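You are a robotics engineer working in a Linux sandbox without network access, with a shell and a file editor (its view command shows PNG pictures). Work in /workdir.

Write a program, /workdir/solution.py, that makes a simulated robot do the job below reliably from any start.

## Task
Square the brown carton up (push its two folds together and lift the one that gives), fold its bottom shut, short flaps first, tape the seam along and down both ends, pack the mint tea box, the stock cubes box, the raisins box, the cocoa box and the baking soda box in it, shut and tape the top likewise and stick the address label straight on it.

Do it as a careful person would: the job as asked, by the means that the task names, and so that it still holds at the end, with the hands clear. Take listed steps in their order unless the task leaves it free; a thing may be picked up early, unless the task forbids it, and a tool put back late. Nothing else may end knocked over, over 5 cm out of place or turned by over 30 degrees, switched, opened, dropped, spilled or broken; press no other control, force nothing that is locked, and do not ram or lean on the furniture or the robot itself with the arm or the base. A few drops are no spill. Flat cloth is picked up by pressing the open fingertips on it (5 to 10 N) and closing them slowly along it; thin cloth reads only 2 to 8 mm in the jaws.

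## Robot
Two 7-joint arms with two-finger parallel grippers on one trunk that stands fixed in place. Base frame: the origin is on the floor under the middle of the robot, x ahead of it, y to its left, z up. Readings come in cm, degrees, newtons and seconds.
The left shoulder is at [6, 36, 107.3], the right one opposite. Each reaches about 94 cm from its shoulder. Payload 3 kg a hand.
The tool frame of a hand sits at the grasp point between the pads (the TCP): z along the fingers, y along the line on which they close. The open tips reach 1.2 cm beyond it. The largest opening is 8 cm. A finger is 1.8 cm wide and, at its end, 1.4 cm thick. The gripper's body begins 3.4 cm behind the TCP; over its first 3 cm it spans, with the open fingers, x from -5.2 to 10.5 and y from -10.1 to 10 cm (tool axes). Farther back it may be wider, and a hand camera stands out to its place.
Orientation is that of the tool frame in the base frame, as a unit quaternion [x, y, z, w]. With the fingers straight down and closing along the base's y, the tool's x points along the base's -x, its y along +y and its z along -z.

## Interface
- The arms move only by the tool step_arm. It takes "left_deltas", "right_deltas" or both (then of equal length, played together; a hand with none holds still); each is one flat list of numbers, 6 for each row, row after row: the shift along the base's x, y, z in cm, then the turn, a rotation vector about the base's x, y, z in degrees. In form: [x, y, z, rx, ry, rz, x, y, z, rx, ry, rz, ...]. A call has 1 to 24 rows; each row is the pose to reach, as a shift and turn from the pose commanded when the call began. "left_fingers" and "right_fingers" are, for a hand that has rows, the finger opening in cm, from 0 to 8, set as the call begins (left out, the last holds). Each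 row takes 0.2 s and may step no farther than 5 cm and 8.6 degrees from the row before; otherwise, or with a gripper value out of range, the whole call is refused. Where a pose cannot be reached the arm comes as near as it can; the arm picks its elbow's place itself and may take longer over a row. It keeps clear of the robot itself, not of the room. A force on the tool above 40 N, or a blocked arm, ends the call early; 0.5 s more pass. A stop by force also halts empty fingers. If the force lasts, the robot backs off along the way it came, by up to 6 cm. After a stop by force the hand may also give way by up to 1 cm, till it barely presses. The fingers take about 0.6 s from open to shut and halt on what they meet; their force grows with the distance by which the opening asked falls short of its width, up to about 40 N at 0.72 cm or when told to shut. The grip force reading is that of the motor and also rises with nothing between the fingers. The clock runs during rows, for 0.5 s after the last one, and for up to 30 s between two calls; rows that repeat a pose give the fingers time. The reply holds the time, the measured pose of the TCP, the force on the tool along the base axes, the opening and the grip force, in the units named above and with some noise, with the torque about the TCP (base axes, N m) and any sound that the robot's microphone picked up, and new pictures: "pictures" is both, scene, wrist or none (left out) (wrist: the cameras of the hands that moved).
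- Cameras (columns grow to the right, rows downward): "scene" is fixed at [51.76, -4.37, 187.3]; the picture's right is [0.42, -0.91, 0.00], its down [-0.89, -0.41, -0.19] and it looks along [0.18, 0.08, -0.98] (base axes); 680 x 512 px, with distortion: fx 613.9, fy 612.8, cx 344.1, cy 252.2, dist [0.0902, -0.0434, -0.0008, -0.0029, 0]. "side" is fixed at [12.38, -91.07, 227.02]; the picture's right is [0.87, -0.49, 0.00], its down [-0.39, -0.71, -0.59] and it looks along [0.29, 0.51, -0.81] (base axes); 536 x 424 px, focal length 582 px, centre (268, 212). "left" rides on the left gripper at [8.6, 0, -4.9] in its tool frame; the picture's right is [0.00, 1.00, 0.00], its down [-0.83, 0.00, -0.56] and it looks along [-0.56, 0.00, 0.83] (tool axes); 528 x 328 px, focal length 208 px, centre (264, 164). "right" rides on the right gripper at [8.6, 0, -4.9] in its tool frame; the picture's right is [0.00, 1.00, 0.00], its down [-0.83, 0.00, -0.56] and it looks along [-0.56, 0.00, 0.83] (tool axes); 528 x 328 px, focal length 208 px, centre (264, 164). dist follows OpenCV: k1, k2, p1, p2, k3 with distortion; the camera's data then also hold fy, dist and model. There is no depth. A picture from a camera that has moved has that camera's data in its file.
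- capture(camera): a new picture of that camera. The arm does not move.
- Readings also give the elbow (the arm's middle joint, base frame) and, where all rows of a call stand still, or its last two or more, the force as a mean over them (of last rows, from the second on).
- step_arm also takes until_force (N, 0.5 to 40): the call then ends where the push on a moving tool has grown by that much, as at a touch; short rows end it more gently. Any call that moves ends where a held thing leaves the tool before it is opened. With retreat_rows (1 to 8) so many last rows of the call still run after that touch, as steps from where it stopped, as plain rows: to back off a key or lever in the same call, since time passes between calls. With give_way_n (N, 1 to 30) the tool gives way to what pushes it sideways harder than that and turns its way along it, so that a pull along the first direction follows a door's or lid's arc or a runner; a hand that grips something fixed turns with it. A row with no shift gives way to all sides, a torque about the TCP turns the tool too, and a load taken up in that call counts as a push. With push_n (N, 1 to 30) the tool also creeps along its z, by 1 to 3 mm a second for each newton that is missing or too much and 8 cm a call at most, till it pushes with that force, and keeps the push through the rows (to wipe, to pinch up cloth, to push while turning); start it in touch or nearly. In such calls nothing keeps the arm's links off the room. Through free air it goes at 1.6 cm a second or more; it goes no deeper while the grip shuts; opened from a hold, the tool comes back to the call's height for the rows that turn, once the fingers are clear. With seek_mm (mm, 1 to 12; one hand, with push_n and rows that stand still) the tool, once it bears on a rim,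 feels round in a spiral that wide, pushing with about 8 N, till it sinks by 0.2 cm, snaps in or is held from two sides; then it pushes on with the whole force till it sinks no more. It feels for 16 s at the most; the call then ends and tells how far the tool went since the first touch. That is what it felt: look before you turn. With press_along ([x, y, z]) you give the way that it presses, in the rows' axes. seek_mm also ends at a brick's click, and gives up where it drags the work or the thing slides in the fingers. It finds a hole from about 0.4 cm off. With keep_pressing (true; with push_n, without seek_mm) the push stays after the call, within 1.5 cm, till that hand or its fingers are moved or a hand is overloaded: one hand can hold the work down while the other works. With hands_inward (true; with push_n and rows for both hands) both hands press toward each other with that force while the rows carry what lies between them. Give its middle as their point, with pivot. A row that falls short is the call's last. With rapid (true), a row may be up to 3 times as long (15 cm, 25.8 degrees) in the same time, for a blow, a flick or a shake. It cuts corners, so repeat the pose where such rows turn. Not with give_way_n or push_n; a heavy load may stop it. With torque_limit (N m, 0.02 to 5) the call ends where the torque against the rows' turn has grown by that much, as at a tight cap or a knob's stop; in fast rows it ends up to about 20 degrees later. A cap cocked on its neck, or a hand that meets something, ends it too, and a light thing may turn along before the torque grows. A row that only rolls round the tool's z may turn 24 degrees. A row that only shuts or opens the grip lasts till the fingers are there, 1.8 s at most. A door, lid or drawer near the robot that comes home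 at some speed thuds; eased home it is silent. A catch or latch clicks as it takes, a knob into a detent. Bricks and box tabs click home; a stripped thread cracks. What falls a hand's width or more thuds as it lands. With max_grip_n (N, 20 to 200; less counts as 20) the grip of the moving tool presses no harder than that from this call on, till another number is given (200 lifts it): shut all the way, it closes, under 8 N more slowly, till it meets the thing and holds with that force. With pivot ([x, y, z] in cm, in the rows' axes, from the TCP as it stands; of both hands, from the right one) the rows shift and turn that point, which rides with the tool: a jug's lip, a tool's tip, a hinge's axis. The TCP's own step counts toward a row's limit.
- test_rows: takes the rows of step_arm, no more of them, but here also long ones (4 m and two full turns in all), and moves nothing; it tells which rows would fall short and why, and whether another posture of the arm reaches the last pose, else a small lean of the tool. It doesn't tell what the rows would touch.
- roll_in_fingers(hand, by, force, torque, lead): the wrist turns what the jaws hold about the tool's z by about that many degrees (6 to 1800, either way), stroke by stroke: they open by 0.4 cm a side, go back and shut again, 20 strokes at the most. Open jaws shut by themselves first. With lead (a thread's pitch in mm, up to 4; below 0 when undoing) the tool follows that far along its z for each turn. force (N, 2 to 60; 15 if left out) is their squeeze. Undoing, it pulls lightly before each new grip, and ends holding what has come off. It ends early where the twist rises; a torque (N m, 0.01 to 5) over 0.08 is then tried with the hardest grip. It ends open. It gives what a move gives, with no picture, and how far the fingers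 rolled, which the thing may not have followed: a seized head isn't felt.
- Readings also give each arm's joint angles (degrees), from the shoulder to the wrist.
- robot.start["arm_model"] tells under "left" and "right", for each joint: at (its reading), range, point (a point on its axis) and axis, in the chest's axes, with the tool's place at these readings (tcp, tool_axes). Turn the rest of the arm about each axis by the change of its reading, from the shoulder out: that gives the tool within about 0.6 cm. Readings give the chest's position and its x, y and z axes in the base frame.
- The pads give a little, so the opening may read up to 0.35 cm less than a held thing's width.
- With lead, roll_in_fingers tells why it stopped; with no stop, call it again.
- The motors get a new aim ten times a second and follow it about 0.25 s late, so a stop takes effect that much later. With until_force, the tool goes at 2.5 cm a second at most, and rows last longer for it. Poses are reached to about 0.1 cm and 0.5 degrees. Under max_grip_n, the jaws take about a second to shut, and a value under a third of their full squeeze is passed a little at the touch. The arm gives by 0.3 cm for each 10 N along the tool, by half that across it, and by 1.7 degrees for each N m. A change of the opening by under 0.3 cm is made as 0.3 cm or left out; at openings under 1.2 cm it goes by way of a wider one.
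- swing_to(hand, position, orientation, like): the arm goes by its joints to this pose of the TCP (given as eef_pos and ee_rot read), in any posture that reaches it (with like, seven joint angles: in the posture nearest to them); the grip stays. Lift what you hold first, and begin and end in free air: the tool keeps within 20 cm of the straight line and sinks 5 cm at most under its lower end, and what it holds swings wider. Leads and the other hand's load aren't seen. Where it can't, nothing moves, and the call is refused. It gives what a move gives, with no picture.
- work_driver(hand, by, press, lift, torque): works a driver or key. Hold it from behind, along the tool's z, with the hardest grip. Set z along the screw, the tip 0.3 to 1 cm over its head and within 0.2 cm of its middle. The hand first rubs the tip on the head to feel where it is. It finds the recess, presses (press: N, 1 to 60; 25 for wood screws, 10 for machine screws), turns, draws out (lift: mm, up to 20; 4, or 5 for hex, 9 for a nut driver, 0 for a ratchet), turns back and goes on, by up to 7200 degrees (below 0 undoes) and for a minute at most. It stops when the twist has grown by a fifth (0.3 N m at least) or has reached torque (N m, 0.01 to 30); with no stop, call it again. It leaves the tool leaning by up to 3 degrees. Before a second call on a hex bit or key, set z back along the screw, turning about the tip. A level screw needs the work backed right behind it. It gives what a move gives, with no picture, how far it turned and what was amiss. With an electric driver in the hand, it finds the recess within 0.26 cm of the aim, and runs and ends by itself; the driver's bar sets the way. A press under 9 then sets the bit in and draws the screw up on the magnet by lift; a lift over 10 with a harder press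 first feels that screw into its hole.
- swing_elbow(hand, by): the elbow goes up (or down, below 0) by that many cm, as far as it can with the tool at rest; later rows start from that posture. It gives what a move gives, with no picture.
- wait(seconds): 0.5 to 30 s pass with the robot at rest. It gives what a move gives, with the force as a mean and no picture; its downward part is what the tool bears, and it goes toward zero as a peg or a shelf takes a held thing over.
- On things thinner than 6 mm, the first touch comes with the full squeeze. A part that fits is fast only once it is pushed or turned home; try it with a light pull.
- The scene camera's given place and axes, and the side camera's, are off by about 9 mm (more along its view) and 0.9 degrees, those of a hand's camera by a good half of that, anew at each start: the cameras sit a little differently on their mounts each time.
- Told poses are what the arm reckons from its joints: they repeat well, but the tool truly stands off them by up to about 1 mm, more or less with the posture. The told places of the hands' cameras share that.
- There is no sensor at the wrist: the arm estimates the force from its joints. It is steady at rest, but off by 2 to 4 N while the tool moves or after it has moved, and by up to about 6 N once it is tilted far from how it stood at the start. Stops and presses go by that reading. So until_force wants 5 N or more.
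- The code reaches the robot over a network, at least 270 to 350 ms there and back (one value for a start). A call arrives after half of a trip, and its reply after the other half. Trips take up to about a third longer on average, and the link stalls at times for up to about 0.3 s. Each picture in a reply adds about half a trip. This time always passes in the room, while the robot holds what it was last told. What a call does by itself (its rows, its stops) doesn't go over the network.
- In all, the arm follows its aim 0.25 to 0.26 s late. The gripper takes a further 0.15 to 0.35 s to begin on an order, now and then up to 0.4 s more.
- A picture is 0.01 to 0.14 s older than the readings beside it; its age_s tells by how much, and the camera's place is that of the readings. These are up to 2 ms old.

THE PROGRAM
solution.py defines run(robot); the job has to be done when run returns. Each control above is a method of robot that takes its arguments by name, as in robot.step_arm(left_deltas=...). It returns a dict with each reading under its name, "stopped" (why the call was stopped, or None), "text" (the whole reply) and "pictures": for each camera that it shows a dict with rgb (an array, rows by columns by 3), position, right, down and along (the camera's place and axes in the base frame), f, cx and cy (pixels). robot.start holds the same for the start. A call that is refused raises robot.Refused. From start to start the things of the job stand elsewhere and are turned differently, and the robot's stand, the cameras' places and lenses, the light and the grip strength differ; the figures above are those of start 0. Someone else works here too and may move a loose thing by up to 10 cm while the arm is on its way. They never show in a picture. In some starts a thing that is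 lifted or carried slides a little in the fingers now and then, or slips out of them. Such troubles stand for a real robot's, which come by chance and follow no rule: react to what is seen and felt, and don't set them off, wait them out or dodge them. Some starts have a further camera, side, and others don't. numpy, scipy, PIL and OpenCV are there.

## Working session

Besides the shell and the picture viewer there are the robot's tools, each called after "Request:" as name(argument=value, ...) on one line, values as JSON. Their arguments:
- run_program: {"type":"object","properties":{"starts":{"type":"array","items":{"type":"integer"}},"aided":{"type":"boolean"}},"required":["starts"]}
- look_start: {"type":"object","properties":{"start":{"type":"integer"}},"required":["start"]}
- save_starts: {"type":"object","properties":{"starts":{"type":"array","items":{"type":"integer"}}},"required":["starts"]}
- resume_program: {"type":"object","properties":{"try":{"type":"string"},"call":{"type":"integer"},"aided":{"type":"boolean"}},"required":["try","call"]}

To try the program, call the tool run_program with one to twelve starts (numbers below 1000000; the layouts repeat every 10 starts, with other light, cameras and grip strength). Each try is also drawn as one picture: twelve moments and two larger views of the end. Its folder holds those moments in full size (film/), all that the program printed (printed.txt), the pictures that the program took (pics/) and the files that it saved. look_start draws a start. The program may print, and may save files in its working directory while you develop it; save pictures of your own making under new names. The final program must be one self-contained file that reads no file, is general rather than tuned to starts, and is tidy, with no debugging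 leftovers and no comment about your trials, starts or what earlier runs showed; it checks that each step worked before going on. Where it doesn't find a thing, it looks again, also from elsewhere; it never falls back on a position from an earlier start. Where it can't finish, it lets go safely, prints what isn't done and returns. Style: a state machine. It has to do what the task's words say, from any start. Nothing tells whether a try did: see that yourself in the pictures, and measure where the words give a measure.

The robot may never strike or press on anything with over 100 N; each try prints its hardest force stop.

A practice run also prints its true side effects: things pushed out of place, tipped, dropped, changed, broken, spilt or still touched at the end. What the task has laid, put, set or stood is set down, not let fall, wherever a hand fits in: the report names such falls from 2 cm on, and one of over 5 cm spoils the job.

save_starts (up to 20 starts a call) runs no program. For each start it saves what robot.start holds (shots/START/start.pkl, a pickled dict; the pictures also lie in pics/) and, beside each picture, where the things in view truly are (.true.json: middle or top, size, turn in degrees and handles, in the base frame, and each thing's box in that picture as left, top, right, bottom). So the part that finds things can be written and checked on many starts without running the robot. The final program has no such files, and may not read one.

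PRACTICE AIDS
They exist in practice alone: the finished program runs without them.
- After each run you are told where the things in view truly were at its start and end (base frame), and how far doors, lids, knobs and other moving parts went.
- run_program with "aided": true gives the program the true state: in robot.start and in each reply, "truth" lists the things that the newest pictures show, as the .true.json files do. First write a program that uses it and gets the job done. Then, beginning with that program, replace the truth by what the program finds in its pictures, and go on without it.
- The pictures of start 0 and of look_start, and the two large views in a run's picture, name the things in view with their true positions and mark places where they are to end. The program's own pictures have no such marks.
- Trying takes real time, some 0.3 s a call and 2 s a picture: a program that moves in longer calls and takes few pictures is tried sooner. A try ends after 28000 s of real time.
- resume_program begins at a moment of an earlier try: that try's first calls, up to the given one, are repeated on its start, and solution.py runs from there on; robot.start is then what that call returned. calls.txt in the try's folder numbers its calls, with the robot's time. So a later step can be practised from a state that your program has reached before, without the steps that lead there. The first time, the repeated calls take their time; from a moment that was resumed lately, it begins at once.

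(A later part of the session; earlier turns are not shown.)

```bash
cd /workdir; sed -n 420,800p src/e_job.py
```

```text
        raise Trouble("the tape gun does not stay in its place")

    def free_place(self, numbers, *way):
        """The nearest place for the gun at which the hand has room for a way, given in the gun's frame."""
        others = self.obstacles(self.gun)
        for by in sorted((np.array([x, y, 0]) for x in np.arange(-9, 9.5) for y in np.arange(-9, 9.5)), key=np.linalg.norm):
            gun = Gun(numbers + by)
            if (not by.any() or clearance(gun.solids(), others) > 0.8) and self.has_room(
                    "right", GUN_OPENING, others, *(gun.pose() @ T for T in way or (GUN_GRASP, shifted(GUN_GRASP, Z * HOVER)))):
                return gun.numbers
        raise Trouble("there is no room for the hand at the tape gun")

    def room_at_handle(self, T):
        """How much room the fingers have round the handle of a gun that lies at this pose."""
        return clearance(hand_at(GUN_OPENING, T @ GUN_GRASP)[:2], self.obstacles(self.gun))

    def grip_gun(self, grasp, width=2.2, opening=GUN_OPENING, force=HARDEST):
        self.reach_and_take("right", self.gun, grasp, width, opening, force)

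    def follow_gun(self):
        """Measures how the gun lies in the fingers and notes any clear slide; returns whether the grip is still good."""
        def shape(slid):
            return placed(self.arms.at("right") @ level(0, *slid[3:], 0) @ np.linalg.inv(gun_grasp(slid)), self.gun.parts())

        view = self.view("right")
        view.masked = hand_at(2.2, self.arms.at("right"))
        support = view.shows(shape(self.seen))
        for guess in itertools.product((0, 3, 6), (0, 2.5), (0, -15, 15, 35), (0,), (0, 5, -5)):
            if support < 0.7:
                fitted = fit(shape, guess, [2, 1, 8, 0.3, 3], [view], reaches=(20, 14, 14, 9, 9, 6, 4, 3, 3))
                self.seen, support = max((self.seen, support), fitted, key=lambda pair: pair[1])
        expect(self.holds("right") and support > LIKELY, "the gun has left the fingers")
        before, now = (np.linalg.inv(gun_grasp(slid)) for slid in (self.slid, self.seen))
        slide = np.linalg.norm(apply(now, ROLLER) - apply(before, ROLLER))
        if slide > SLIDE_NOISE:
            self.slid = self.seen + (self.slid - self.seen) * (SLIDE_NOISE / slide) ** 2
            self.note_grasp("right", self.held["right"].grasp @ before @ gun_grasp(self.slid))
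        return np.all(np.abs(self.seen[:3]) < (2, 1, 15))

    def slide_gun(self, numbers):
        """Slides the gun over the table by the top of its handle, where the hand's body passes over the feeder."""
        grasp = shifted(GUN_GRASP, Z * 2.4)
        self.grip_gun(grasp)
        self.arms.move({"right": self.gun.pose(numbers) @ grasp}, step=0.6, degrees=3)
        self.let_go("right")
        self.gun.numbers = numbers.copy()
        self.arms.shift(["right"], Z * 5, step=2)

    def gun_pose(self, *place):
        return self.carton.pose() @ gun_at(self.carton.numbers[3], *place) @ self.held["right"].grasp

    def roll(self, *places, **options):
        self.arms.move({"right": [self.gun_pose(*place) for place in places]}, **options)

    def press_tape(self, end, *places):
        """Presses the roller along the far (1) or near (-1) wall, harder or to either side, until the tape is heard to unroll.

        Places are given by their distance from the wall. Returns how much harder it pressed, or None if the tape did not stick.
        """
        held, grasp = self.held["right"], self.held["right"].grasp
        for deeper, aside in ((0, 0), (0.6, 0), (0.6, 1), (0.6, -1)):
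            held.grasp = shifted(grasp, Z * aside)
            self.arms.sounds.clear()
            self.roll((end * (END + 1.75), *places[0][1:]), step=1, hold=2)
            self.roll(*((end * (END + out - deeper), height, tilt) for out, height, tilt in places), step=0.35, hold=2)
            if "rip" in self.arms.sounds:
                return deeper
            self.roll((end * (END + 2.3), *places[-1][1:]), step=1)
        held.grasp = grasp
        return None

    def hold_carton(self, *places, **options):
        """Takes the left fingertips through places that are each given as a hold, a height above it and a way aside."""
        self.arms.move({"left": [self.holding(*place) for place in places]}, **options)

    def holding(self, hold, height, aside=0):
        R, x, y = HOLDS[hold]
        return self.carton.pose() @ tip_on(R, np.array([x, y + aside, TOP + height]), Z, 4)

    def follow_carton(self):
        """Notes how far the holding hand has pushed the carton."""
        shut, views = np.r_[self.carton.numbers[:4], [90] * 4], [self.view("left"), self.view("scene")]
        numbers, support = fit(self.carton.shape, shut, [0.5, 1, 3, *[0.1] * 5], views)
        if support > LIKELY:
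            self.carton.numbers[:3] = numbers[:3]

    # The fallen gun

    def tip_gun(self):
        """Takes the gun that stands on edge by its roll and sets it down leaning toward its plate; returns whether it could."""
        grasp = self.fallen_grasp("right", self.gun, Z, ROLL, 3.8, 8, [Z * 10])
        if grasp is None:
            return False
        others, (x, y, _) = self.obstacles(self.gun) + [BACK_OF_TABLE], apply(Gun(self.gun_home).pose(), ROLL)
        for yaw, ahead, aside in itertools.product((0, -20, 20, -45, 45, -90, 90, 180), (-6, 0, -12), (-3, 0, -6, 3)):
            flat = level(x + ahead, y + aside, yaw, GUN_HEIGHT) @ pose(-ROLL)
            R = turn(np.cross(Z, (flat @ grasp)[:3, 2]), 50) @ flat[:3, :3]
            T = pose([x + ahead, y + aside, TABLE - ((self.gun.corners - ROLL) @ R[2]).min()], R) @ pose(-ROLL) @ grasp
            if (clearance([apply(flat, self.gun.corners)], others) > 1 and self.room_at_handle(flat) > 2
                    and self.has_room("right", 8, others, T @ pose(-Z * 5), T, shifted(T, Z * 10))):
                self.grip_gun(grasp, 4.9, 8)
                self.set_down("right", T)
                self.gun.numbers[:3] = *flat[:2, 3], yaw
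                return True
        return False

    def hang_gun(self):
        """Lifts the gun by its butt until it hangs, and lets it down in its place; returns whether it could."""
        toward_nose = self.gun.pose()[:3, 0] * [1, 1, 0] * (self.gun.pose()[0, 0] < 0)
        up = TABLE + BUTT_TO_NOSE + 3 - apply(self.gun.pose(), BUTT)[2]
        way_up = [Z * up * share + toward_nose * ahead for share, ahead in ((0.5, 3), (0.8, 11), (1, 22))]
        grasp = self.fallen_grasp("right", self.gun, Y, BUTT, 0.5, 5, way_up)
        if grasp is None:
            return False
        camera = -np.sign(grasp[1, 1]) * X
        way_down = [on_butt(angle, camera) for angle in np.linspace(15, 84, 10)]
        home = Gun(self.free_place(self.gun_home, *way_down[::3]))
        self.grip_gun(grasp, 2.2, 5, LIGHTEST)
        self.arms.move({"right": [shifted(self.arms.aim["right"], by) for by in way_up]}, step=1.5)
        self.arms.load["right"] = [block((-4, 4), (-6, 6), (0, BUTT_TO_NOSE - 2))]
        self.travel({"right": home.pose() @ pose((0, 0, BUTT_TO_NOSE + 1), axes(-Z, camera))}, step=2, degrees=6)
        self.arms.move({"right": [home.pose() @ T for T in [shifted(way_down[0], Z * 4)] + way_down]}, step=1.5, degrees=5, hold=2)
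        self.let_go("right")
        self.arms.shift(["right"], Z * 6, step=2)
        self.gun.numbers[:3] = home.numbers
        return True

    def drags(self, top):
        """Ways to take the gun by this point toward the front of its place and turn it lengthwise, the best first."""
        def clear(motion):
            moved = [apply(motion, solid) for solid in slim]
            return clearance(moved, others) > 0.01 and np.vstack(moved)[:, 0].max() < farthest

        others, slim = self.obstacles(self.gun), [0.8 * solid + 0.2 * solid.mean(axis=0) for solid in self.gun.solids()]
        farthest = max(np.vstack(slim)[:, 0].max() + 0.5, BACK_EDGE)
        goal, askew = np.array([self.edge + 11, self.gun_home[1], top[2]]), wrap(yaw_of(self.gun.pose()), 180)
        yaws = [share * yaw for share in (1, 0.5) for yaw in (-askew, 180 * np.sign(askew) - askew) if abs(share * yaw) < 125] + [0]
        drags = [(by, yaw) for by in block(range(-24, 13, 4), range(-24, 13, 4), [0]) for yaw in yaws if np.hypot(*by[:2]) + abs(yaw) / 5 > 5]
        drags.sort(key=lambda drag: np.linalg.norm(top + drag[0] - goal) + abs(wrap(askew + drag[1], 180)) / 5)
        for by, yaw in drags[:300]:
            motions = [pose(top + share * by, turn(Z, share * yaw)) @ pose(-top) for share in np.linspace(0.1, 1, 10)]
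            if all(map(clear, motions)):
                yield motions

    def drag_gun(self):
        """Drags the gun by the top of its roll, or else by its handle, to where the hand has more room at it."""
        others, roll = self.obstacles(self.gun) + [BACK_OF_TABLE], self.gun.solids()[0]
        top = np.r_[apply(self.gun.pose(), (12, 1.4, 0))[:2], roll[:, 2].max()]
        nearer = [point for point in top - np.outer((1.5, 4), unit(2 * X + Y)) if distance(point[None], roll) < 1]
        for point, opening in [(top, 4), *((point, 0) for point in [*nearer, apply(self.gun.pose(), -2 * X) + Z * 1.6])]:
            presses = [(hand, T) for hand in HANDS[::-1] for T in itertools.islice(self.presses_on(hand, point, opening, others), 12)]
            for motions in self.drags(top) if presses else ():
                for hand, T in presses:
                    arm, way = self.arms.kinematics[hand], [motion @ T for motion in motions[::3]]
                    if arm.follow(way, arm.posture(T)) is not None and self.has_room(hand, opening, others, T, *way):
                        self.park()
                        self.travel({hand: shifted(T, Z * HOVER)}, opening=opening, like={hand: arm.posture(T)})
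                        dragged = motions[-1] @ self.gun.pose()
                        self.gun.numbers[:3] = *dragged[:2, 3], yaw_of(dragged)
                        return self.drag(hand, T, motions)
        raise Trouble("the tape gun cannot be reached")

    # The flat carton

    def opened_carton(self):
        """The carton as it stands, or will stand, for packing."""
        return self.carton if self.carton.height == UPRIGHT else Carton([*self.spot, 90, *SPREAD_OPEN], UPRIGHT)

    def opening_room(self, numbers):
        """The room that the flat carton takes up on its way to this place, and the hands at its folds there."""
        frame, slab = self.flat_frame(numbers), centred(HIGH + 2 * FLAP, LONG + WIDE, 1.5) + Z * 0.75
        room = [np.vstack([apply(self.flat_frame(), slab), apply(frame, slab)])]
        for stance in (on_folds(2, 0, -1.2), on_folds(98, 0.5, 0, slide=-11, lean=(38, 8))):
            room += hand_at(4, frame @ stance["left"]) + hand_at(0, frame @ stance["right"])
        return room

    def opening_place(self):
        """The place for the flat carton that needs the least moving about."""
        here = self.carton.numbers[:3]
        fixed = self.gun.solids() + self.label.solids()
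        places = [here] + [np.array([x, y, 0]) for x in np.arange(self.spot[0], 72, 2.0) for y in np.arange(-6, 20, 2.0)]
        margin = min(1, clearance(self.opening_room(here)[:1], fixed) - 0.2)
        best, least = None, np.inf
        for place in sorted(places, key=lambda place: np.hypot(*(place - here)[:2])):
            moved = place is not here
            cost = np.hypot(*(place - here)[:2]) + abs(place[2]) / 2 + 4 * moved
            if cost < least and abs(place[2]) < 10 and place[1] > -7:
                room = self.opening_room(place)
                if clearance(room[1:], fixed) > 0.6 + 0.6 * moved and clearance(room[:1], fixed) >= margin:
                    cost += 12 * sum(clearance(box.solids(), room) < 1 for box in self.boxes)
                    best, least = (place, cost) if cost < least else (best, least)
        expect(best is not None, "there is no room to open the carton")
        return best

    # States

    def survey(self):
        """Finds the flat carton, sets the cameras right by it, and finds everything else."""
        for lens in self.lenses.values():
            lens[:] = 0
        self.arms.travel(PARKED, 100, opening=8)
        views = [self.view("scene")]
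        places = search(views[0], self.carton.shape, self.carton.numbers, 25, self.carton.turns)
        if places:
            self.carton.numbers = places[0][0]
        middle = self.carton.pose()[:3, 3]
        near, beside, above = (165, 50, 36), (100, 36, 40), (135, 68, 30)
        for stations in ((near, beside), (beside, near), (beside, above), (above, beside)):
            views += self.views_from(middle, dict(zip(HANDS, stations)))
        if not places:
            self.look_for(self.carton, views[::-1], HANDS, radius=25)
        for reaches in ((20, 20, 14, 14, 9, 9, 6), (4, 3, 3)):
            for hand in HANDS:
                centre_on_fingers([view for view in views if view.lens is self.lenses[hand]])
            self.carton.numbers, support = fit(self.carton.shape, self.carton.numbers, self.carton.spread, views, self.lenses, reaches)
        expect(support > SURE, "the views of the flat carton do not agree")
        for thing in self.things()[1:]:
            self.look_for(thing, views[:1], ["left" if thing in self.boxes else "right"], radius=27)
        self.edge = front_edge(views[0], self.things())
        self.left_limit = max(box.numbers[1] for box in self.boxes)
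        aside = max(self.gun.numbers[1] + 22, -1)
        self.spot = np.array([max(63 - aside / 2, self.edge + 9.5), aside, SEAM])
        return self.make_room

    def make_room(self):
        """Moves a box aside that stands in the carton's way, or that the open carton would hide."""
        work = apply(level(*self.spot, TABLE), block((-16, 20), (-13, 14), (0, 20)))
        keep_out, opened = self.opening_room(self.opening_place()) + [work], self.opened_carton().solids()
        in_the_way = [box for box in self.boxes if clearance(box.solids(), keep_out) < 1]
        hidden = [box for box in self.boxes if not any(self.usable_grasps(box, False, opened))]
        if any(self.move_aside(box, keep_out) for box in in_the_way + hidden) or any(map(self.drag_box, in_the_way)):
            return self.make_room
        expect(not in_the_way, "there is no room for the boxes")
        return self.slide_flat

    def slide_flat(self):
        """Slides the flat carton to where both hands get at its folds."""
        place = self.opening_place()
        if np.array_equal(place, self.carton.numbers[:3]):
            return self.square_up

        def stance(numbers, height):
            return goals_of(self.flat_frame(numbers), {hand: pose((-2, 11.5 * side, height + 2.2 - 0.1 * side), axes(-Z, side * Y))
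                                                       for hand, side in SIDES.items()})

        self.approach_carton(lambda: stance(self.carton.numbers, 8), opening=0)
        start = self.carton.numbers[:3]
        self.arms.move(stance(start, 1.4), step=2)
        self.arms.move(stance(start, 0), step=0.5, hold=2)
        self.arms.move(ways_of(np.eye(4), [stance(start + share * (place - start), 0) for share in (0.25, 0.5, 0.75, 1)]), step=1, degrees=2)
        self.arms.shift(HANDS, Z * 6)
        self.carton.numbers[:3] = place
        self.look_at_carton(corner=0.1, flaps=(0.1,) * 4)
        return self.make_room

    def square_up(self):
        """Pushes the folds together, lifts the left one, bends the carton past square and lays it on a long wall."""
        self.approach_carton(lambda: goals_of(shifted(self.flat_frame(), Z * 8), on_folds(2, 0, -1.2)), opening={"left": 4, "right": 0})
        frame = self.flat_frame()

        def opened(corner):
            return on_folds(corner, max(13, level_slope(corner)), squeeze=np.interp(corner, [15, 40], [0.6, 0.1]),
                            slide=np.interp(corner, [40, 125], [0, -11]), sink=np.interp(corner, [20, 50], [0, 0.8]),
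                            lean=(np.interp(corner, [50, 125], [0, 38]), np.interp(corner, [50, 125], [0, 18])))

        def laid(share):
            corner = 102 - 4 * share
            hands = on_folds(corner, level_slope(corner) * (1 - share) + 0.5 * share, 0.2, -11, 0.8 * (1 - share), (38, 18 - 10 * share))
            return {"left": shifted(hands["left"], Z * max(2.3 - hands["left"][2, 3], 0)), "right": shifted(hands["right"], -Z * 0.8 * share)}

        gently = dict(step=1.2, degrees=4)
        self.arms.move(goals_of(shifted(frame, Z * 1.2), on_folds(2, 0, -1.2)), step=2.5)
        self.arms.move(goals_of(shifted(frame, Z * 0.1), on_folds(2, 0, -1.2)), step=0.3)
        self.arms.move(goals_of(frame, on_folds(2, 0, 0.6)), hold=2, **gently)
        self.arms.move(ways_of(frame, [on_folds(2 + slope, slope, 0.6) for slope in (0.5, 1, 2, 3, 5, 7, 9, 11, 13)]), **gently)
        self.arms.move(ways_of(frame, [opened(corner) for corner in range(18, 133, 3)]), **gently)
        self.arms.wait(12)
        self.arms.move(ways_of(frame, [opened(132) | on_folds(corner, level_slope(corner), 0.2, -11, 0.8, (38, 18)) for corner in range(126, 101, -6)]
                               + [laid(share) for share in np.linspace(0, 1, 12)[1:]]), hold=2, **gently)
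        self.arms.shift(["right"], frame[:3, :3] @ [0, -4, 1], step=1.5)
        self.arms.shift(["left"], frame[:3, :3] @ [0, 2, 4], step=1.5)
        self.carton.numbers[:4] = *apply(frame, [0, -3.5, 0])[:2], self.carton.numbers[2], 90
        self.look_at_carton(corner=12)
        expect(abs(self.carton.numbers[3] - 90) < 15, "the carton is not square")
        return self.stand_up

    def stand_up(self):
        """Takes the lying carton by a flap and stands it on its place, bottom up."""
        def grasp():
            x, y, _ = WIDE / 2 * np.array([cos(self.carton.numbers[3]), sin(self.carton.numbers[3]), 0])
            return pose((x, y + CARD / 2, 10.3), axes(-Z, X))

        self.park("left")
        self.approach_carton(lambda: {"right": self.carton.pose() @ shifted(grasp(), Z * 6)}, opening=3.5)
        lying, held = self.carton.pose(), grasp()
        self.arms.move({"right": lying @ held}, step=2)
        self.take("right", self.carton, CARD, 3.5)

        def at(x, y, height, pitch, yaw):
            return pose((x, y, height), turn(Z, yaw) @ turn(Y, pitch) @ LYING) @ held

        x, y, _ = self.spot
        near = min(x, 62)
        self.arms.shift(["right"], Z * 6, step=1.5)
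        self.arms.move({"right": [at(near, y, 89, 0, 0), at(near, y, 90.5, 30, 0), at(near, y, 90.5, 60, 0), at(near, y, 89, 90, 0)]}, step=2, degrees=6)
        self.arms.move({"right": [at(near + share * (x - near), y, 88.5, 90, share * (SEAM - 90)) for share in (0.25, 0.5, 0.75, 1)]}, degrees=6)
        self.arms.move({"right": at(x, y, BOTTOM_UP - 0.05, 90, SEAM - 90)}, step=0.5, hold=2)
        self.let_go("right")
        self.arms.shift(["right"], Z * 6)
        self.carton = Carton([*self.spot, self.carton.numbers[3], 0, 0, 0, 0], BOTTOM_UP)
        self.look_at_carton(corner=6)
        self.done("square the carton up")
        return self.fold_short_flaps

    def fold_short_flaps(self):
        """Bends both short flaps well past level and holds them there, so that they stay about level."""
        def stance(angle, back=0.0):
            hands = {}
            for hand, flap in (("right", 1), ("left", 3)):
                point, normal = flap_contact(flap, angle, np.interp(angle, [-10, 0, 45, 90, 135], [6.8, 6.2, 5.0, 3.8, 3.9]))
                leans = (leaning(flap, lean, turn(Z, 12) @ Y * SIDES[hand]) for lean in range(15, -41, -5))
                hands[hand] = self.arms.first_reached(hand, (
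                    self.carton.pose() @ tip_on(R, point + back * normal, normal, 8, np.sign(R[:, 1] @ inward_of(flap))) for R in leans))
            return hands

        def hover():
            return {hand: shifted(T, Z * 5) for hand, T in stance(first, 2).items()}

        first = min(self.carton.numbers[5], self.carton.numbers[7], 0)
        self.approach_carton(hover, opening=8)
        self.arms.move(stance(first, 2), step=2.5)
        self.arms.move(ways_of(np.eye(4), [stance(angle) for angle in [*np.arange(first, 152, 10), 156, 163]]), step=1.5, degrees=5)
        self.arms.wait(8)
        bent = all(gap(self.arms.at(hand), self.arms.aim[hand])[0] < 1 for hand in HANDS)
        self.carton.numbers[[5, 7]] = 95
        self.arms.move(ways_of(np.eye(4), [stance(angle) for angle in range(150, 79, -10)] + [hover()]), step=2, degrees=5)
        expect(bent, "a short flap is not bent far enough")
        self.look_at_carton()
        return self.fold_long_flaps

    def fold_long_flaps(self):
        """Folds both long flaps shut and holds them there, so that they stay more than half shut."""
        def stance(angle, back=0.0):
            hands = {}
            for hand, flap in (("right", 0), ("left", 2)):
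                point, normal = flap_contact(flap, angle, 4.5)
                hands[hand] = self.carton.pose() @ tip_on(leaning(flap, 35, -inward_of(flap)), point + back * normal, normal, 6)
            return hands

        def outside(up):
            return {hand: shifted(T, self.carton.pose()[:3, :3] @ [0, -SIDES[hand] * first / 17, up]) for hand, T in stance(first, 3.6).items()}

        first = min(self.carton.numbers[4], self.carton.numbers[6], 0)
        self.approach_carton(lambda: outside(7), opening=6)
        self.arms.move(ways_of(np.eye(4), [outside(0), stance(first, 3.6)]), step=2)
        self.arms.move(ways_of(np.eye(4), [stance(angle) for angle in np.linspace(first, 70, 8)]), step=0.5, until_force=14)
        self.arms.move(ways_of(np.eye(4), [stance(angle) for angle in (80, 90, 95)]), step=1.5, hold=2)
        self.arms.wait(5)
        self.arms.move({hand: shifted(self.arms.aim[hand], self.carton.pose()[:3, :3] @ [0, 5 * side, 9]) for hand, side in SIDES.items()}, step=2)
        self.carton.numbers[[4, 6]] = 52
        self.look_at_carton(flaps=(15, 0.1, 15, 0.1))
        expect(min(self.carton.numbers[[4, 6]]) > 40, "the long flaps stand too far open")
        self.done("fold its top shut" if self.carton.height == UPRIGHT else "fold its bottom shut")
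        return self.take_gun

    def find_gun(self):
        """Finds the gun wherever and however it has come to lie, and works it back to its place, plate down."""
        self.park()
        self.gun, views = FallenGun(self.gun), [self.view("scene")]
        for station in ((170, 62, 36), (100, 48, 36)):
            views += self.views_from(np.array([80, self.spot[1] - 14, TABLE]), {"right": station})
        self.look_for(self.carton, views, HANDS)
        for view in views:
            view.masked += self.carton.solids()
        self.look_for(self.gun, views, ["right"], radius=38)
        T = self.gun.pose()
        if T[2, 2] > 0.96 and np.max(np.divide(gap(T, Gun(self.gun_home).pose()), (10, 40))) < 1 and self.room_at_handle(T) > 0.5:
            self.gun = Gun([*T[:2, 3], yaw_of(T)])
            return self.take_gun
        if not (self.tip_gun() if abs(T[2, 1]) > 0.55 else self.hang_gun()):
            self.drag_gun()
```

```bash
cd /workdir; sed -n 800,1104p src/e_job.py
```

```text
            self.drag_gun()
        return self.find_gun

    def take_gun(self):
        """Takes the tape gun deep in the fingers, after sliding it out from beside the label's feeder if need be."""
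        self.bring_carton_back()
        self.park()
        self.look_at_gun()
        if self.gun_home is None:
            self.gun_home = self.gun.numbers.copy()
        for _ in range(2):
            free = self.free_place(self.gun.numbers)
            if not np.array_equal(free, self.gun.numbers):
                self.slide_gun(free)
                self.look_at_gun()
        self.grip_gun(GUN_GRASP)
        self.slid = self.seen = np.zeros(5)
        expect(self.follow_gun(), "the gun lies askew in the fingers")
        self.arms.shift(["right"], Z * 2.5, step=1)
        return self.return_gun if self.taped else self.start_tape

    def start_tape(self):
        """Holds the carton shut with the left hand and presses the tape's end on the far wall."""
        waiting = shifted(self.gun_pose(END + 4, UPRIGHT - self.carton.height - TAIL, 0), -18 * self.carton.pose()[:3, 1])
        self.travel({"right": waiting}, step=3, degrees=6, like=TAPING_POSTURE)
        self.arms.lift_elbow("right")
        expect(self.carton_in_place(), "the carton has been moved")
        self.travel({"left": self.holding("near", 7)}, opening=4)
        self.hold_carton(("near", -0.5), step=1, hold=2)
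        self.follow_carton()
        expect(self.follow_gun(), "the gun has slid in the fingers")
        self.roll((END + 4, -TAIL, 0), step=2)
        expect(self.follow_gun(), "the gun has slid in the fingers")
        deeper = self.press_tape(1, (-0.7, -TAIL, 0))
        expect(deeper is not None, "the tape does not stick")
        self.roll((END - 1.3 - deeper, 0, 0), step=0.6, hold=2)
        return self.tape_seam

    def tape_seam(self):
        """Rolls the tape over the far edge, feels for the top and runs along the seam, while the left hand makes way."""
        self.roll((END + 0.6, 1, 3), (END + 0.2, 2.0, 6), (END - 1, 2.2, 8), step=0.6, degrees=3, hold=2)
        self.follow_gun()
        expect(self.arms.touch("right", self.gun_pose(END - 1, -0.5, 8), step=0.1, force=6), "the roller does not meet the carton")
        held, top = self.held["right"], ROLLER_RADIUS - PRESS
        held.grasp = shifted(held.grasp, X * (self.gun_pose(END - 1, ROLLER_RADIUS, 8) - self.arms.aim["right"])[2, 3])
        self.roll((END - 1, top, 8), (END - 7, top, 8), step=0.6, hold=2)
        self.hold_carton(("near", 4), ("near", 4, 18), ("beside", 5, 12), ("beside", 2))
        self.arms.lift_elbow("left")
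        self.hold_carton(("beside", -0.8), step=0.7, hold=2)
        self.follow_gun()
        self.roll((END - 7, top, 8), (END - 12, top, 0), (0.3 - END, top, 0), step=0.8, degrees=2, hold=2)
        return self.end_tape

    def end_tape(self):
        """Rolls the tape down the near wall and cuts it by tilting the gun."""
        self.roll((-END - 0.8, 1.6, 15), (-END - 2, 0.9, 40), (-END - 2.3, -0.9, 80), step=3, degrees=6)
        self.hold_carton(("beside", 1.5), ("middle", 1.5), ("middle", 0.4), ("middle", -0.7), step=1.5, hold=1)
        self.follow_carton()
        self.follow_gun()
        self.press_tape(-1, (0.45, -0.9, 80), (-0.1, -TAIL, 80))
        self.arms.sounds.clear()
        for tilt in (35, 25, 15):
            if "snap" not in self.arms.sounds:
                self.follow_gun()
                self.roll((-END - 0.1, -TAIL, 58), (-END - 0.2, -TAIL, tilt), step=3, degrees=6, hold=1)
        self.roll((-END - (3 if "snap" in self.arms.sounds else 11), -TAIL, 35), step=2)
        self.hold_carton(("middle", 5), ("middle", 8, 22), step=3.5)
        self.carton.numbers[4:], self.taped = 90, True
        return self.return_gun

    def return_gun(self):
        """Lays the gun back where it was found."""
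        self.gun.numbers = self.free_place(self.gun_home)
        self.set_down("right", self.gun.pose() @ self.held["right"].grasp)
        if not np.array_equal(self.gun.numbers, self.gun_home):
            self.slide_gun(self.gun_home)
        self.gun_home, self.taped = None, False
        return self.check_tape

    def check_tape(self):
        """Looks at the seam and at both ends, and has them taped again where tape is missing."""
        views = self.look_at_carton(flaps=(15, 0.1, 15, 0.1))
        expect(min(self.carton.numbers[[4, 6]]) > 72, "the long flaps are not shut")
        self.carton.numbers[4:] = 90
        for hand, other, flap in (("left", "right", 3), ("right", "left", 1)):
            out = -inward_of(flap)
            poses = (self.carton.pose() @ pose(Z * (TOP + 8) + out * (END + 1), leaning(flap, lean, out)) for lean in range(0, -41, -5))
            self.park(other)
            self.travel({hand: self.arms.first_reached(hand, poses)}, opening=8)
            views.append(self.view(hand))
        expect(not bare_places(self.carton, views), "tape is missing")
        self.done("tape its top" if self.carton.height == UPRIGHT else "tape its bottom")
        return self.take_label if self.carton.height == UPRIGHT else self.turn_over

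    def turn_over(self):
        """Holds the carton between both hands, lifts it and rolls it over its ends."""
        self.bring_carton_back()
        self.take_carton()
        frame = self.flat_frame()
        lifts = [(0, 2), (20, 5), *[(turned, 7.5) for turned in range(45, 136, 15)], (150, 7), (165, 5), (180, 2)]
        self.arms.move(ways_of(frame, [on_long_walls(turned, 0.4, lift) for turned, lift in lifts]), step=2, degrees=5, hold=2)
        self.arms.move(goals_of(frame, on_long_walls(180, 0.4, 0)), step=0.5, hold=2)
        self.arms.move(goals_of(frame, on_long_walls(180, -4, 0.1)), step=1.5)
        self.carton = Carton([*self.carton.numbers[:3], 180 - self.carton.numbers[3], 0, 0, 0, 0], UPRIGHT)
        self.look_at_carton()
        return self.spread_flaps

    def spread_flaps(self):
        """Bends the top flaps outward, so that the hand fits in with a box."""
        def stance(flaps, angle, back=0.0):
            hands = {}
            for hand, flap in zip(("right", "left"), flaps):
                point, normal = flap_contact(flap, angle, 5.3, face=-1)
                aside = turn(X, -12 * (flap == 3))
                leans = (aside @ leaning(flap, lean, -X if flap % 2 else -inward_of(flap)) for lean in range(20, -41, -5))
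                hands[hand] = self.arms.first_reached(hand, (self.carton.pose() @ tip_on(R, point + back * normal, normal) for R in leans))
            return hands

        for flaps, last in (((0, 2), -86), ((1, 3), -42)):
            first = max(*self.carton.numbers[4:][list(flaps)], 0)
            self.approach_carton(lambda: {hand: shifted(T, Z * 6) for hand, T in stance(flaps, first, 2).items()}, opening=0)
            self.arms.move(stance(flaps, first, 2), step=2)
            self.arms.move(ways_of(np.eye(4), [stance(flaps, angle) for angle in np.linspace(first, last, 8)]), step=1.5, degrees=5)
            self.arms.wait(4)
            self.arms.move(ways_of(np.eye(4), [stance(flaps, 0.7 * last), stance(flaps, 0.45 * last, 1)]), step=1.5, degrees=5)
            self.carton.numbers[4:][list(flaps)] = 0.58 * last
        self.look_at_carton(flaps=(12,) * 4)
        expect(np.all(self.carton.numbers[4:] < (-30, -6, -30, -6)), "the flaps do not stay open")
        self.park("right")
        return self.pack

    def pack(self):
        """Puts the next box on one of two stacks in the carton's middle, where the short flaps pass them."""
        box = self.boxes[0]
        self.at_hand, (grasp, opening) = 0, next(iter(self.easiest_grasps(box, True)), (None, None))
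        if grasp is None:
            around = [apply(box.pose(), centred(24, 24, 4))]
            expect(self.move_aside(box, []) or self.drag_box(box)
                   or any(self.move_aside(other, around) for other in self.boxes[1:] if clearance(other.solids(), around) < 1),
                   f"the {box.name} box cannot be reached")
            return self.pack
        if not self.pick(box, grasp, opening):
            return self.pack
        side = STACKS[box.name]
        own, other = (sum(packed.size[2] for packed in self.packed if STACKS[packed.name] == stack) for stack in (side, -side))
        over, wall = max(own, other) + 0.8, (WIDE - box.size[0]) / 2 + 0.25

        def place(out, height):
            yaw = 90 * side * np.sign(grasp[0, 0])
            return self.carton.pose() @ level(0, side * out, yaw, CARD - TOP + height + box.size[2] / 2) @ grasp

        self.carton.spread[3:] = 1, 4, 4, 4, 4
        self.look_for(self.carton, [self.view("scene")], ["right"])
        self.approach_carton(lambda: {"left": place(2.8, 15)}, step=3.5, degrees=7)
        expect(self.holds("left"), f"the {box.name} box has left the fingers")
        self.arms.move({"left": place(2.8, over)}, step=2)
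        self.arms.move({"left": place(wall, over)}, step=0.4)
        self.arms.move({"left": place(wall, own + 0.8)}, step=1, hold=1)
        self.arms.touch("left", place(wall, own - 1.5), step=0.2, force=6)
        expect(gap(self.arms.at("left"), place(wall, own))[0] < 1, f"the {box.name} box does not go into its place")
        self.let_go("left")
        self.arms.move({"left": [place(wall, own + 2), place(2.8, own + 6), place(2.8, 14)]}, step=2)
        self.packed.append(self.boxes.pop(0))
        if self.boxes:
            return self.pack
        self.done("pack the boxes")
        self.look_at_carton()
        return self.fold_short_flaps

    def find_box(self):
        """Finds the box that was last at hand wherever and however it has come to lie, and lays it flat on the table."""
        self.park()
        box = self.boxes[self.at_hand] = FallenBox(self.boxes[self.at_hand])
        views = [self.view("scene")]
        self.look_for(box, views, ["left"], radius=35)
        for station in ((170, 55, 26), (110, 50, 26)):
            views += self.views_from(box.pose()[:3, 3], {"left": station})
        self.look_for(box, views, ["left"], radius=6)
        T = box.pose()
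        if abs(T[2, 2]) < 0.96 or box.numbers[5] > 1.5:
            self.park()
            expect(self.lay_flat(box), f"the fallen {box.name} box cannot be reached")
            return self.find_box
        self.boxes[self.at_hand] = Box(box.name, [*T[:2, 3], yaw_of(T)])
        return self.pack if self.carton.height else self.make_room

    def take_label(self):
        """Pinches the end of the label that stands out from its feeder and peels it off."""
        def pinch(past, height):
            return self.label.pose() @ on_label(past, height, PINCH_PITCH)

        self.park()
        self.arms.grip("right", 3)
        self.arms.swing("right", self.label.pose() @ on_label(-2, 14), PEELING_POSTURE)
        self.arms.move({"right": pinch(-2, 6)}, step=2)
        before = self.view("right")
        self.look_for(self.label, [before], ["right"])
        if gap(self.arms.aim["right"], pinch(-2, 6))[0] > 1.5:
            return self.take_label
        self.arms.move({"right": [pinch(-2, 3), pinch(-1.5, 1.0), pinch(-0.5, 0.1), pinch(1.9, 0.1)]}, step=1)
        for past, height, opening in ((1.9, 0.1, 1.4), (2.3, 1.3, 1.4), (2.3, 1.3, 0), (2.3, 1.6, 0)):
            self.arms.attempt({"right": pinch(past, height)}, opening=opening, step=0.6, hold=3)
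        self.arms.move({"right": pinch(2, 5)}, step=0.5)
        self.arms.move({"right": self.label.pose() @ on_label(-2, 14)}, step=1)
        self.peeled = whiteness(self.label, self.view("right")) < 0.6 * whiteness(self.label, before)
        expect(self.peeled, "the label is still on its feeder")
        return self.lay_label

    def lay_label(self):
        """Sets the label's far end on the carton, rolls the rest down and lets go."""
        self.arms.bend("right", self.carton.pose() @ LABEL_PLACE @ on_label(1.8, 20), LAYING_POSTURE)
        self.approach_carton(lambda: {"right": self.carton.pose() @ LABEL_PLACE @ on_label(1.8, 12)})
        place = self.carton.pose() @ LABEL_PLACE
        self.arms.move({"right": [place @ on_label(*at) for at in ((4.5, 8), (4.3, 6.5), (3.2, 5), (2.6, 3.5), (2.2, 2.2))]}, step=0.5, hold=2)
        self.arms.grip("right", 2)
        self.peeled = False
        self.arms.move({"right": place @ on_label(-3, 2.8)}, step=0.5)
        self.arms.move({"right": place @ on_label(-8, 8)}, step=2)
        return self.press_label

    def press_label(self):
        """Finds the label on the carton and presses it on from end to end."""
        views = self.look_at_carton(flaps=(0.1,) * 4)
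        place = self.carton.pose() @ LABEL_PLACE
        label = Label([*place[:2, 3], yaw_of(place)], place[2, 3])
        expect(locate(label, views, 8, []), "the label is not on the carton")

        def touch(x, height):
            return label.pose() @ pose((x, 0, TIP + height), DOWN)

        self.travel({"right": touch(5, 2)}, opening=3)
        for x in np.linspace(5, -5, 7):
            self.arms.move({"right": [touch(x, 1), touch(x, 0.2), touch(x, -0.5)]}, step=0.8, hold=3)
            self.arms.move({"right": touch(x, 1)}, step=0.8)
        expect(abs(wrap(label.numbers[2] - yaw_of(place))) < 8, "the label is not straight")
        self.done("stick the label on")
        return None

    def recover(self):
        """Clears the hands, looks at how the carton stands now and picks the state to go on with."""
        state = self.interrupted
        if state in (self.tape_seam, self.end_tape) and "right" in self.held and self.holds("right"):
            self.arms.attempt({"right": shifted(self.arms.at("right"), Z * 12)}, step=2)
        self.clear_hands()
        if state in (self.survey, self.make_room, self.pack, self.find_box):
            return state if self.at_hand is None else self.find_box
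        self.look_at_carton(corner=12, flaps=(20,) * 4)
        if not self.carton.height:
            return self.stand_up if abs(self.carton.numbers[3] - 90) < 15 else self.make_room
        if self.gun_home is not None:
            return self.find_gun
        if state in (self.fold_long_flaps, self.take_gun, self.check_tape):
            shut = self.carton.numbers[[4, 6]]
            return self.take_gun if min(shut) > 40 else self.fold_long_flaps if max(shut) > 20 else self.fold_short_flaps
        return state

    # The machine

    def done(self, step):
        self.steps = [other for other in self.steps if other != step]

    def clear_hands(self):
        """Puts back what the hands hold and takes them away from the work."""
        self.arms.aim = {hand: self.arms.at(hand) for hand in HANDS}
        for hand in [hand for hand in self.held if not self.holds(hand)]:
            self.let_go(hand)
        for hand, held in list(self.held.items()):
            self.park(*(other for other in HANDS if other != hand))
            self.set_down(hand, held.thing.pose() @ held.grasp)
        self.park()

    def stand_down(self):
        """Ends with the hands empty and clear; what cannot be put back is lowered where it is."""
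        for _ in range(TRIES):
            try:
                if self.peeled:
                    self.peeled = False
                    self.travel({"right": self.label.pose() @ on_label(2, 6, 0)})
                    self.arms.grip("right", 3)
                return self.clear_hands()
            except Trouble:
                for hand in list(self.held):
                    T = self.arms.at(hand)
                    self.arms.attempt({hand: pose((*T[:2, 3], TABLE), T[:3, :3])}, step=0.5, until_force=7)
                    self.arms.attempt({hand: self.arms.aim[hand]}, opening=self.held.pop(hand).opening, hold=3)
                    self.arms.load[hand] = []
        print("The hands are not clear of the work.")

    def run(self, state=None):
        state, troubles, visits = state or self.survey, collections.Counter(), collections.Counter()
        while state and visits[state] < VISITS:
            visits[state] += 1
            try:
                state = state()
            except Trouble as trouble:
                print(f"{state.__name__}: {trouble}")
                self.interrupted = self.interrupted if state == self.recover else state
                troubles[self.interrupted, len(self.steps), len(self.packed)] += 1
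                state = self.recover if max(troubles.values()) < TRIES else None
        self.stand_down()
        print(f"Not done: {'; '.join(self.steps)}" if self.steps else "The carton is packed, taped and labelled.")


def run(robot):
    Job(robot).run()
```

```bash
cd /workdir; cat src/c_arms.py
```

```text
# -------------------------------------------------------------------------------------------------------------- arms

HANDS = ("left", "right")
SIDES = {"left": 1, "right": -1}
CAMERA = pose([8.6, 0, -4.9], axes([-0.5636, 0, 0.826], Y))
LIGHTEST, HARDEST = 20, 200
POSTURES = [[0, 15, 0, 110, 0, 35, roll] for roll in (-45, 60, -150)]


class Trouble(Exception):
    """A step did not work out."""


def expect(condition, complaint):
    if not condition:
        raise Trouble(complaint)


def view_pose(target, azimuth, elevation, away):
    """The hand's pose from which its camera looks at the target."""
    out = turn(Z, azimuth) @ turn(Y, -elevation) @ X
    return pose(target + away * out, axes(-out, np.cross(out, Z))) @ np.linalg.inv(CAMERA)


class Kinematics:
    """One arm's forward and inverse kinematics, from the robot's own description."""

    def __init__(self, model, chest):
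        self.zero = np.radians(model["at"])
        self.low, self.high = (np.radians(model["range"]) + np.radians([3, -3])).T
        self.rolls = np.array(model["range"][6]) + (8, -8)
        self.low[[3, 6]], self.high[[1, 6]] = (np.radians(36), -np.inf), (np.radians(88), np.inf)
        self.points = apply(chest, model["point"])
        self.axes = np.array([unit(chest[:3, :3] @ axis) for axis in model["axis"]])
        self.tool = chest @ pose(model["tcp"], axes(model["tool_axes"][2], np.array(model["tool_axes"][0])))

    def chain(self, q):
        R, p = np.eye(3), np.zeros(3)
        points, directions = np.empty((7, 3)), np.empty((7, 3))
        for k in range(7):
            points[k], directions[k] = R @ self.points[k] + p, R @ self.axes[k]
            R = R @ cv2.Rodrigues(self.axes[k] * (q[k] - self.zero[k]))[0]
            p = points[k] - R @ self.points[k]
        return pose(p, R) @ self.tool, points, directions

    def solve(self, T, seed):
        """Joint angles near the seed that reach T, or None."""
        q = np.radians(seed)
        for _ in range(40):
            q = np.clip(q, self.low, self.high)
            now, points, directions = self.chain(q)
            error = np.r_[(T[:3, 3] - now[:3, 3]) / 30, cv2.Rodrigues(T[:3, :3] @ now[:3, :3].T)[0][:, 0]]
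            if np.linalg.norm(error) < 2e-3:
                return np.degrees(q) if self.rolls[0] < np.degrees(q[6]) < self.rolls[1] else None
            J = np.vstack([np.cross(directions, now[:3, 3] - points).T / 30, directions.T])
            for _ in range(2):
                step = J.T @ np.linalg.solve(J @ J.T + 1e-3 * np.eye(6), error)
                J[:, ((q <= self.low) & (step < 0)) | ((q >= self.high) & (step > 0))] = 0
            q = q + step * min(1, 0.4 / max(np.abs(step).max(), 1e-9))
        return None

    def follow(self, way, q):
        """The joint angles after a way through these poses, or None."""
        for T in way:
            before, q = q, self.solve(T, q)
            if q is None or np.abs(q - before).max() > 70:
                return None
        return q

    def posture(self, T):
        return next((q for q in (self.solve(T, seed) for seed in POSTURES) if q is not None), None)


class Arms:
    """Moves both arms by absolute poses and keeps their last readings."""

    def __init__(self, robot):
        self.robot, self.reply = robot, robot.start
        chest = pose(self.reply["chest position"], np.array(self.reply["chest axes"]).T)
        self.kinematics = {hand: Kinematics(self.reply["arm_model"][hand], chest) for hand in HANDS}
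        self.aim = {hand: self.at(hand) for hand in HANDS}
        self.load = {hand: [] for hand in HANDS}
        self.sounds, self.force = [], dict.fromkeys(HANDS, HARDEST)

    def read(self, hand, what):
        return np.array(self.reply[f"{hand}_{what}"], float)

    def at(self, hand):
        return pose(self.read(hand, "eef_pos"), Rotation.from_quat(self.read(hand, "ee_rot")).as_matrix())

    def reaches(self, hand, *poses):
        return all(self.kinematics[hand].posture(T) is not None for T in poses)

    def strain(self, hand, T):
        """How far the wrist is from an easy bend and roll with the hand at a pose that it reaches."""
        *_, bend, roll = self.kinematics[hand].posture(T)
        return max(25 - bend, 0) + max(abs(roll + 45) - 115, 0)

    def forearm(self, hand, T):
        """The room that the forearm is likely to take up with the hand at a pose that it reaches."""
        _, joints, directions = self.kinematics[hand].chain(np.radians(self.kinematics[hand].posture(T)))
        bulge = joints[5] - 7.5 * SIDES[hand] * directions[5]
        return np.vstack([centred(10, 10, 10) + point for point in (joints[3], joints[5], bulge)])

    def first_reached(self, hand, poses):
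        """The first of the poses that the hand reaches with room to spare."""
        T = next((T for T in poses if self.reaches(hand, T, shifted(T, HOVER * Z + X))), None)
        expect(T is not None, f"the {hand} arm does not reach that far")
        return T

    def solids(self, forearms):
        solids = []
        for hand in HANDS:
            solids += self.room(hand, self.at(hand))
            if forearms:
                joint = block((-7, 7), (-7, 7), (-5, 5))
                solids.append(np.vstack([joint + self.read(hand, "elbow"), joint + apply(self.at(hand), -22 * Z)]))
        return solids

    def call(self, control, **arguments):
        """Runs a control and returns why it ended early, if it did."""
        try:
            self.reply = getattr(self.robot, control)(**arguments)
        except self.robot.Refused as refusal:
            return f"refused: {refusal}"
        self.sounds += re.findall(r"\w+", " ".join(re.findall(r"heard:(.*)", self.reply["text"])))
        return self.reply["stopped"] or ("out of reach" if "out of reach" in self.reply["text"] else None)

    def wait(self, seconds):
        self.call("wait", seconds=seconds)

    def lift_elbow(self, hand):
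        self.move({hand: self.aim[hand]})
        if self.call("swing_elbow", hand=hand, by=25):
            self.aim[hand] = self.at(hand)

    def rows(self, ways, step, degrees):
        """The hands' ways cut into short steps, each hand reaching its n-th pose when the other does."""
        ways = {hand: [self.aim[hand], *np.reshape(way, (-1, 4, 4))] for hand, way in ways.items()}
        rows = []
        for k in range(max(map(len, ways.values())) - 1):
            legs = {hand: (way[min(k, len(way) - 1)], way[min(k + 1, len(way) - 1)]) for hand, way in ways.items()}
            count = int(np.ceil(max(np.max(np.divide(gap(*leg), (step, degrees))) for leg in legs.values()) - 1e-3))
            rows += [{hand: blend(*leg, (n + 1) / count) for hand, leg in legs.items()} for n in range(count)]
        return rows or [{hand: way[-1] for hand, way in ways.items()}]

    def apart(self, ways):
        """Whether the hands and their loads keep clear of each other on these ways."""
        return all(clearance(*(self.room(hand, row.get(hand, self.aim[hand])) for hand in HANDS)) > 1
                   for row in self.rows(ways, step=5, degrees=15))

    def clears(self, hand, way, obstacles):
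        """Whether the hand and its load keep clear of the obstacles from the first pose of this way to the last."""
        return all(clearance(self.room(hand, blend(A, B, share)), obstacles) > 1.2
                   for A, B in zip(way, way[1:]) for share in (0, 1 / 3, 2 / 3, 1))

    def room(self, hand, T):
        return [apply(T, solid) for solid in hand_solids(float(self.read(hand, "opening"))) + self.load[hand]]

    def attempt(self, ways, step=4.5, degrees=8.0, hold=0, opening=None, **options):
        """Takes the hands through their poses and holds the last; returns why that ended early, if it did."""
        rows = self.rows(ways, step, degrees)
        rows += rows[-1:] * hold
        for first in range(0, len(rows), 24):
            part = rows[first:first + 24]
            for hand, aim in ((hand, self.aim[hand]) for hand in ways):
                options[f"{hand}_deltas"] = [float(number) for row in part for number in (
                    *(row[hand][:3, 3] - aim[:3, 3]), *rotvec(row[hand][:3, :3] @ aim[:3, :3].T))]
                if opening is not None:
                    options[f"{hand}_fingers"] = float(opening[hand] if isinstance(opening, dict) else opening)
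            stop = self.call("step_arm", **options)
            self.aim.update({hand: self.at(hand) for hand in HANDS} if stop else part[-1])
            if stop:
                return stop
        return None

    def move(self, ways, **options):
        stop = self.attempt(ways, **options)
        expect(not stop, f"a move ended early: {stop}")

    def touch(self, hand, goal, step, force):
        """Goes straight toward the goal until the push on the hand grows by this force; returns whether it did."""
        start = self.aim[hand]
        stop = self.attempt({hand: goal}, step=step, until_force=force)
        expect(not stop or "as was asked" in stop, f"a move ended early: {stop}")
        if stop:
            way, gone = (T[:3, 3] - start[:3, 3] for T in (goal, self.at(hand)))
            self.aim[hand] = blend(start, goal, gone @ way / (way @ way))
        return bool(stop)

    def shift(self, hands, by, **options):
        self.move({hand: shifted(self.aim[hand], by) for hand in hands}, **options)

    def grip(self, hand, opening, force=HARDEST):
        limit, self.force[hand] = {} if force == self.force[hand] else {"max_grip_n": force}, force
        stop = self.attempt({hand: self.aim[hand]}, opening=opening, hold=3 if force == HARDEST else 9, **limit)
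        expect(not stop or "left the tool" in stop, f"a grip ended early: {stop}")

    def raised(self, hand, T, floor):
        lowest = np.vstack(self.room(hand, T))[:, 2].min()
        return shifted(T, Z * max(floor - lowest, 0))

    def route(self, hand, goal, floor, like):
        """A way to the goal that stays above the floor's height and that the arm can follow, or None."""
        start = self.aim[hand]
        tilt = np.cross(start[:3, 2], goal[:3, 2]) + 1e-9 * X
        lean = np.degrees(np.arctan2(np.linalg.norm(tilt), start[:3, 2] @ goal[:3, 2]))
        roll = rotvec((turn(tilt, lean) @ start[:3, :3]).T @ goal[:3, :3])[2]
        for by in (roll, roll - 360 * np.sign(roll)):
            shares = np.linspace(0, 1, 2 + int(max(np.hypot(by, lean) / 23, gap(start, goal)[0] / 13)))
            way = [self.raised(hand, pose(blend(start, goal, s)[:3, 3], turn(tilt, s * lean) @ start[:3, :3] @ turn(Z, s * by)), floor)
                   for s in shares] + [goal]
            end = self.kinematics[hand].follow(way, self.read(hand, "joint angles"))
            if end is not None and (like is None or np.abs(end - like)[4:].max() < 100):
                return way
        return None

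    def travel(self, goals, floor, opening=None, like=None, **options):
        """Takes hands up over the floor's height, across and down to their goals: together, or else one at a time."""
        like = {hand: None for hand in goals} | (like or {})
        for hand in HANDS:
            if np.max(np.divide(gap(self.aim[hand], self.at(hand)), (0.35, 2))) > 1:
                self.aim[hand] = self.at(hand)
        ways = {hand: self.route(hand, goal, floor, like[hand]) for hand, goal in goals.items()}
        if all(ways.values()) and self.apart(ways) and self.follow(ways, opening=opening, **options):
            return
        up = {hand: self.raised(hand, self.aim[hand], floor) for hand in HANDS}
        self.follow({hand: [T, shifted(T, SIDES[hand] * Y * max(32 - SIDES[hand] * T[1, 3], 0))] for hand, T in up.items()}, **options)
        for hand, goal in goals.items():
            way = self.route(hand, goal, floor, like[hand])
            if not (way and self.follow({hand: way}, opening=opening, **options)):
                self.follow({hand: self.raised(hand, self.aim[hand], floor + 5)}, opening=opening, **options)
                above = [self.raised(hand, shifted(goal, SIDES[hand] * Y * aside), floor + 5) for aside in (8, 0)]
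                self.swing(hand, next((T for T in above if self.reaches(hand, T)), self.raised(hand, goal, floor)), like[hand])
                self.move({hand: [self.raised(hand, goal, floor), goal]}, **options)

    def follow(self, ways, **options):
        """Whether the hands got through their ways; only the arms' own limits may keep them from it."""
        stop = self.attempt(ways, **options)
        expect(not stop or re.search("reach|near", stop), f"a move ended early: {stop}")
        return not stop

    def bend(self, hand, goal, like):
        """Takes the hand to a goal as the joints would: elbow and wrist first, so that the wrist may pass through the straight."""
        arm, start = self.kinematics[hand], self.read(hand, "joint angles")
        end = arm.solve(goal, like)
        expect(end is not None, f"the {hand} arm does not reach that far")
        between = np.where(np.isin(range(7), (3, 5)), end, start)
        first, *way = (arm.chain(np.radians(q))[0] for q in [*np.linspace(start, between, 12), *np.linspace(between, end, 12)[1:]])
        self.move({hand: [T @ np.linalg.inv(first) @ self.aim[hand] for T in way] + [goal]}, step=3, degrees=7)

    def swing(self, hand, goal, like):
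        like = self.kinematics[hand].posture(goal) if like is None else like
        expect(like is not None, f"the {hand} arm does not reach that far")
        stop = self.call("swing_to", hand=hand, position=goal[:3, 3].tolist(), like=[float(angle) for angle in like],
                         orientation=Rotation.from_matrix(goal[:3, :3]).as_quat().tolist())
        self.aim[hand] = self.at(hand) if stop else goal
        expect(not stop, f"a swing ended early: {stop}")
```

```bash
cd /workdir; cat dev/lg.sh; cat dev/st.sh; for s in 50 52 55 56 57 59; do echo == $s; grep -v "^fit\|^ *$" runs/101_start$s/printed.txt | cut -c1-200 | head -20; done
```

```text
#!/bin/bash
# lg.sh run(048_start0) from-call to-call [width] [q] : compact log
awk -v a=$2 -v b=$3 '/^#[0-9]+ /{n=substr($1,2)+0} n>=a&&n<=b' /workdir/runs/$1*/log.txt | grep -v " capture " | grep -v "^   carton" | sed -E 's/ t=[0-9.]+//; s/step_arm //; s/ +/ /g; s/\[ /[/g; s/left_fingers/lf/; s/right_fingers/rf/; s/stops so far: [0-9]+ ;//; s/\((left|right) hand\): the force on the tool changed.*/TOUCH/; s/out of reach, approached as far as the arm can/OOR/; s/the commanded pose.*//; s/ n=[0-9]+//g; s/\. /.0 /g; s/\(1 is at the shoulder\)//' | sed -E "s/ o=[0-9.]+//g; s/\\.0 \\]/.0]/g" | ( case "$5" in q) sed -E 's/ M=\[[^]]*\]//g';; m) sed -E 's/ q=\[[^]]*\]//g';; *) sed -E 's/ [qM]=\[[^]]*\]//g';; esac ) | cut -c1-${4:-220}
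#!/bin/bash
# st.sh run : states and troubles
for d in /workdir/runs/$1*; do echo -n "$(basename $d): "; awk '/^#[0-9]+ /{n=substr($1,2)+0} /^== /{printf "%s@%d ",$2,n} /^!! /{printf "[!!%d] ",n}' $d/log.txt; echo; done
== 50
pack: the raisins is not in the fingers
pack: a move ended early: stopped in row 3 (left hand): the held thing left the tool; the commanded pose is now the measured one
recover: the raisins has left the fingers
pack: a move ended early: stopped in row 16 (left hand): the held thing left the tool; the commanded pose is now the measured one
recover: the baking soda has left the fingers
start_tape: the gun has slid in the fingers
The carton is packed, taped and labelled.
== 52
pack: the raisins is not in the fingers
The carton is packed, taped and labelled.
== 55
pack: the stock cubes is not in the fingers
The carton is packed, taped and labelled.
== 56
pack: the mint tea is not in the fingers
pack: a move ended early: stopped in row 4 (left hand): the held thing left the tool; the commanded pose is now the measured one
The carton is packed, taped and labelled.
== 57
pack: a move ended early: out of reach
pack: a move ended early: stopped in row 3 (left hand): the held thing left the tool; the commanded pose is now the measured one
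recover: the raisins has left the fingers
The carton is packed, taped and labelled.
== 59
check_tape: tape is missing
return_gun: a move ended early: stopped in row 15 (right hand): the force on the tool passed its limit at 40 N (the readings are from after the stop); the commanded pose is now the measured one
check_tape: tape is missing
check_tape: tape is missing
check_tape: tape is missing
check_tape: tape is missing
check_tape: tape is missing
The carton is packed, taped and labelled.
```

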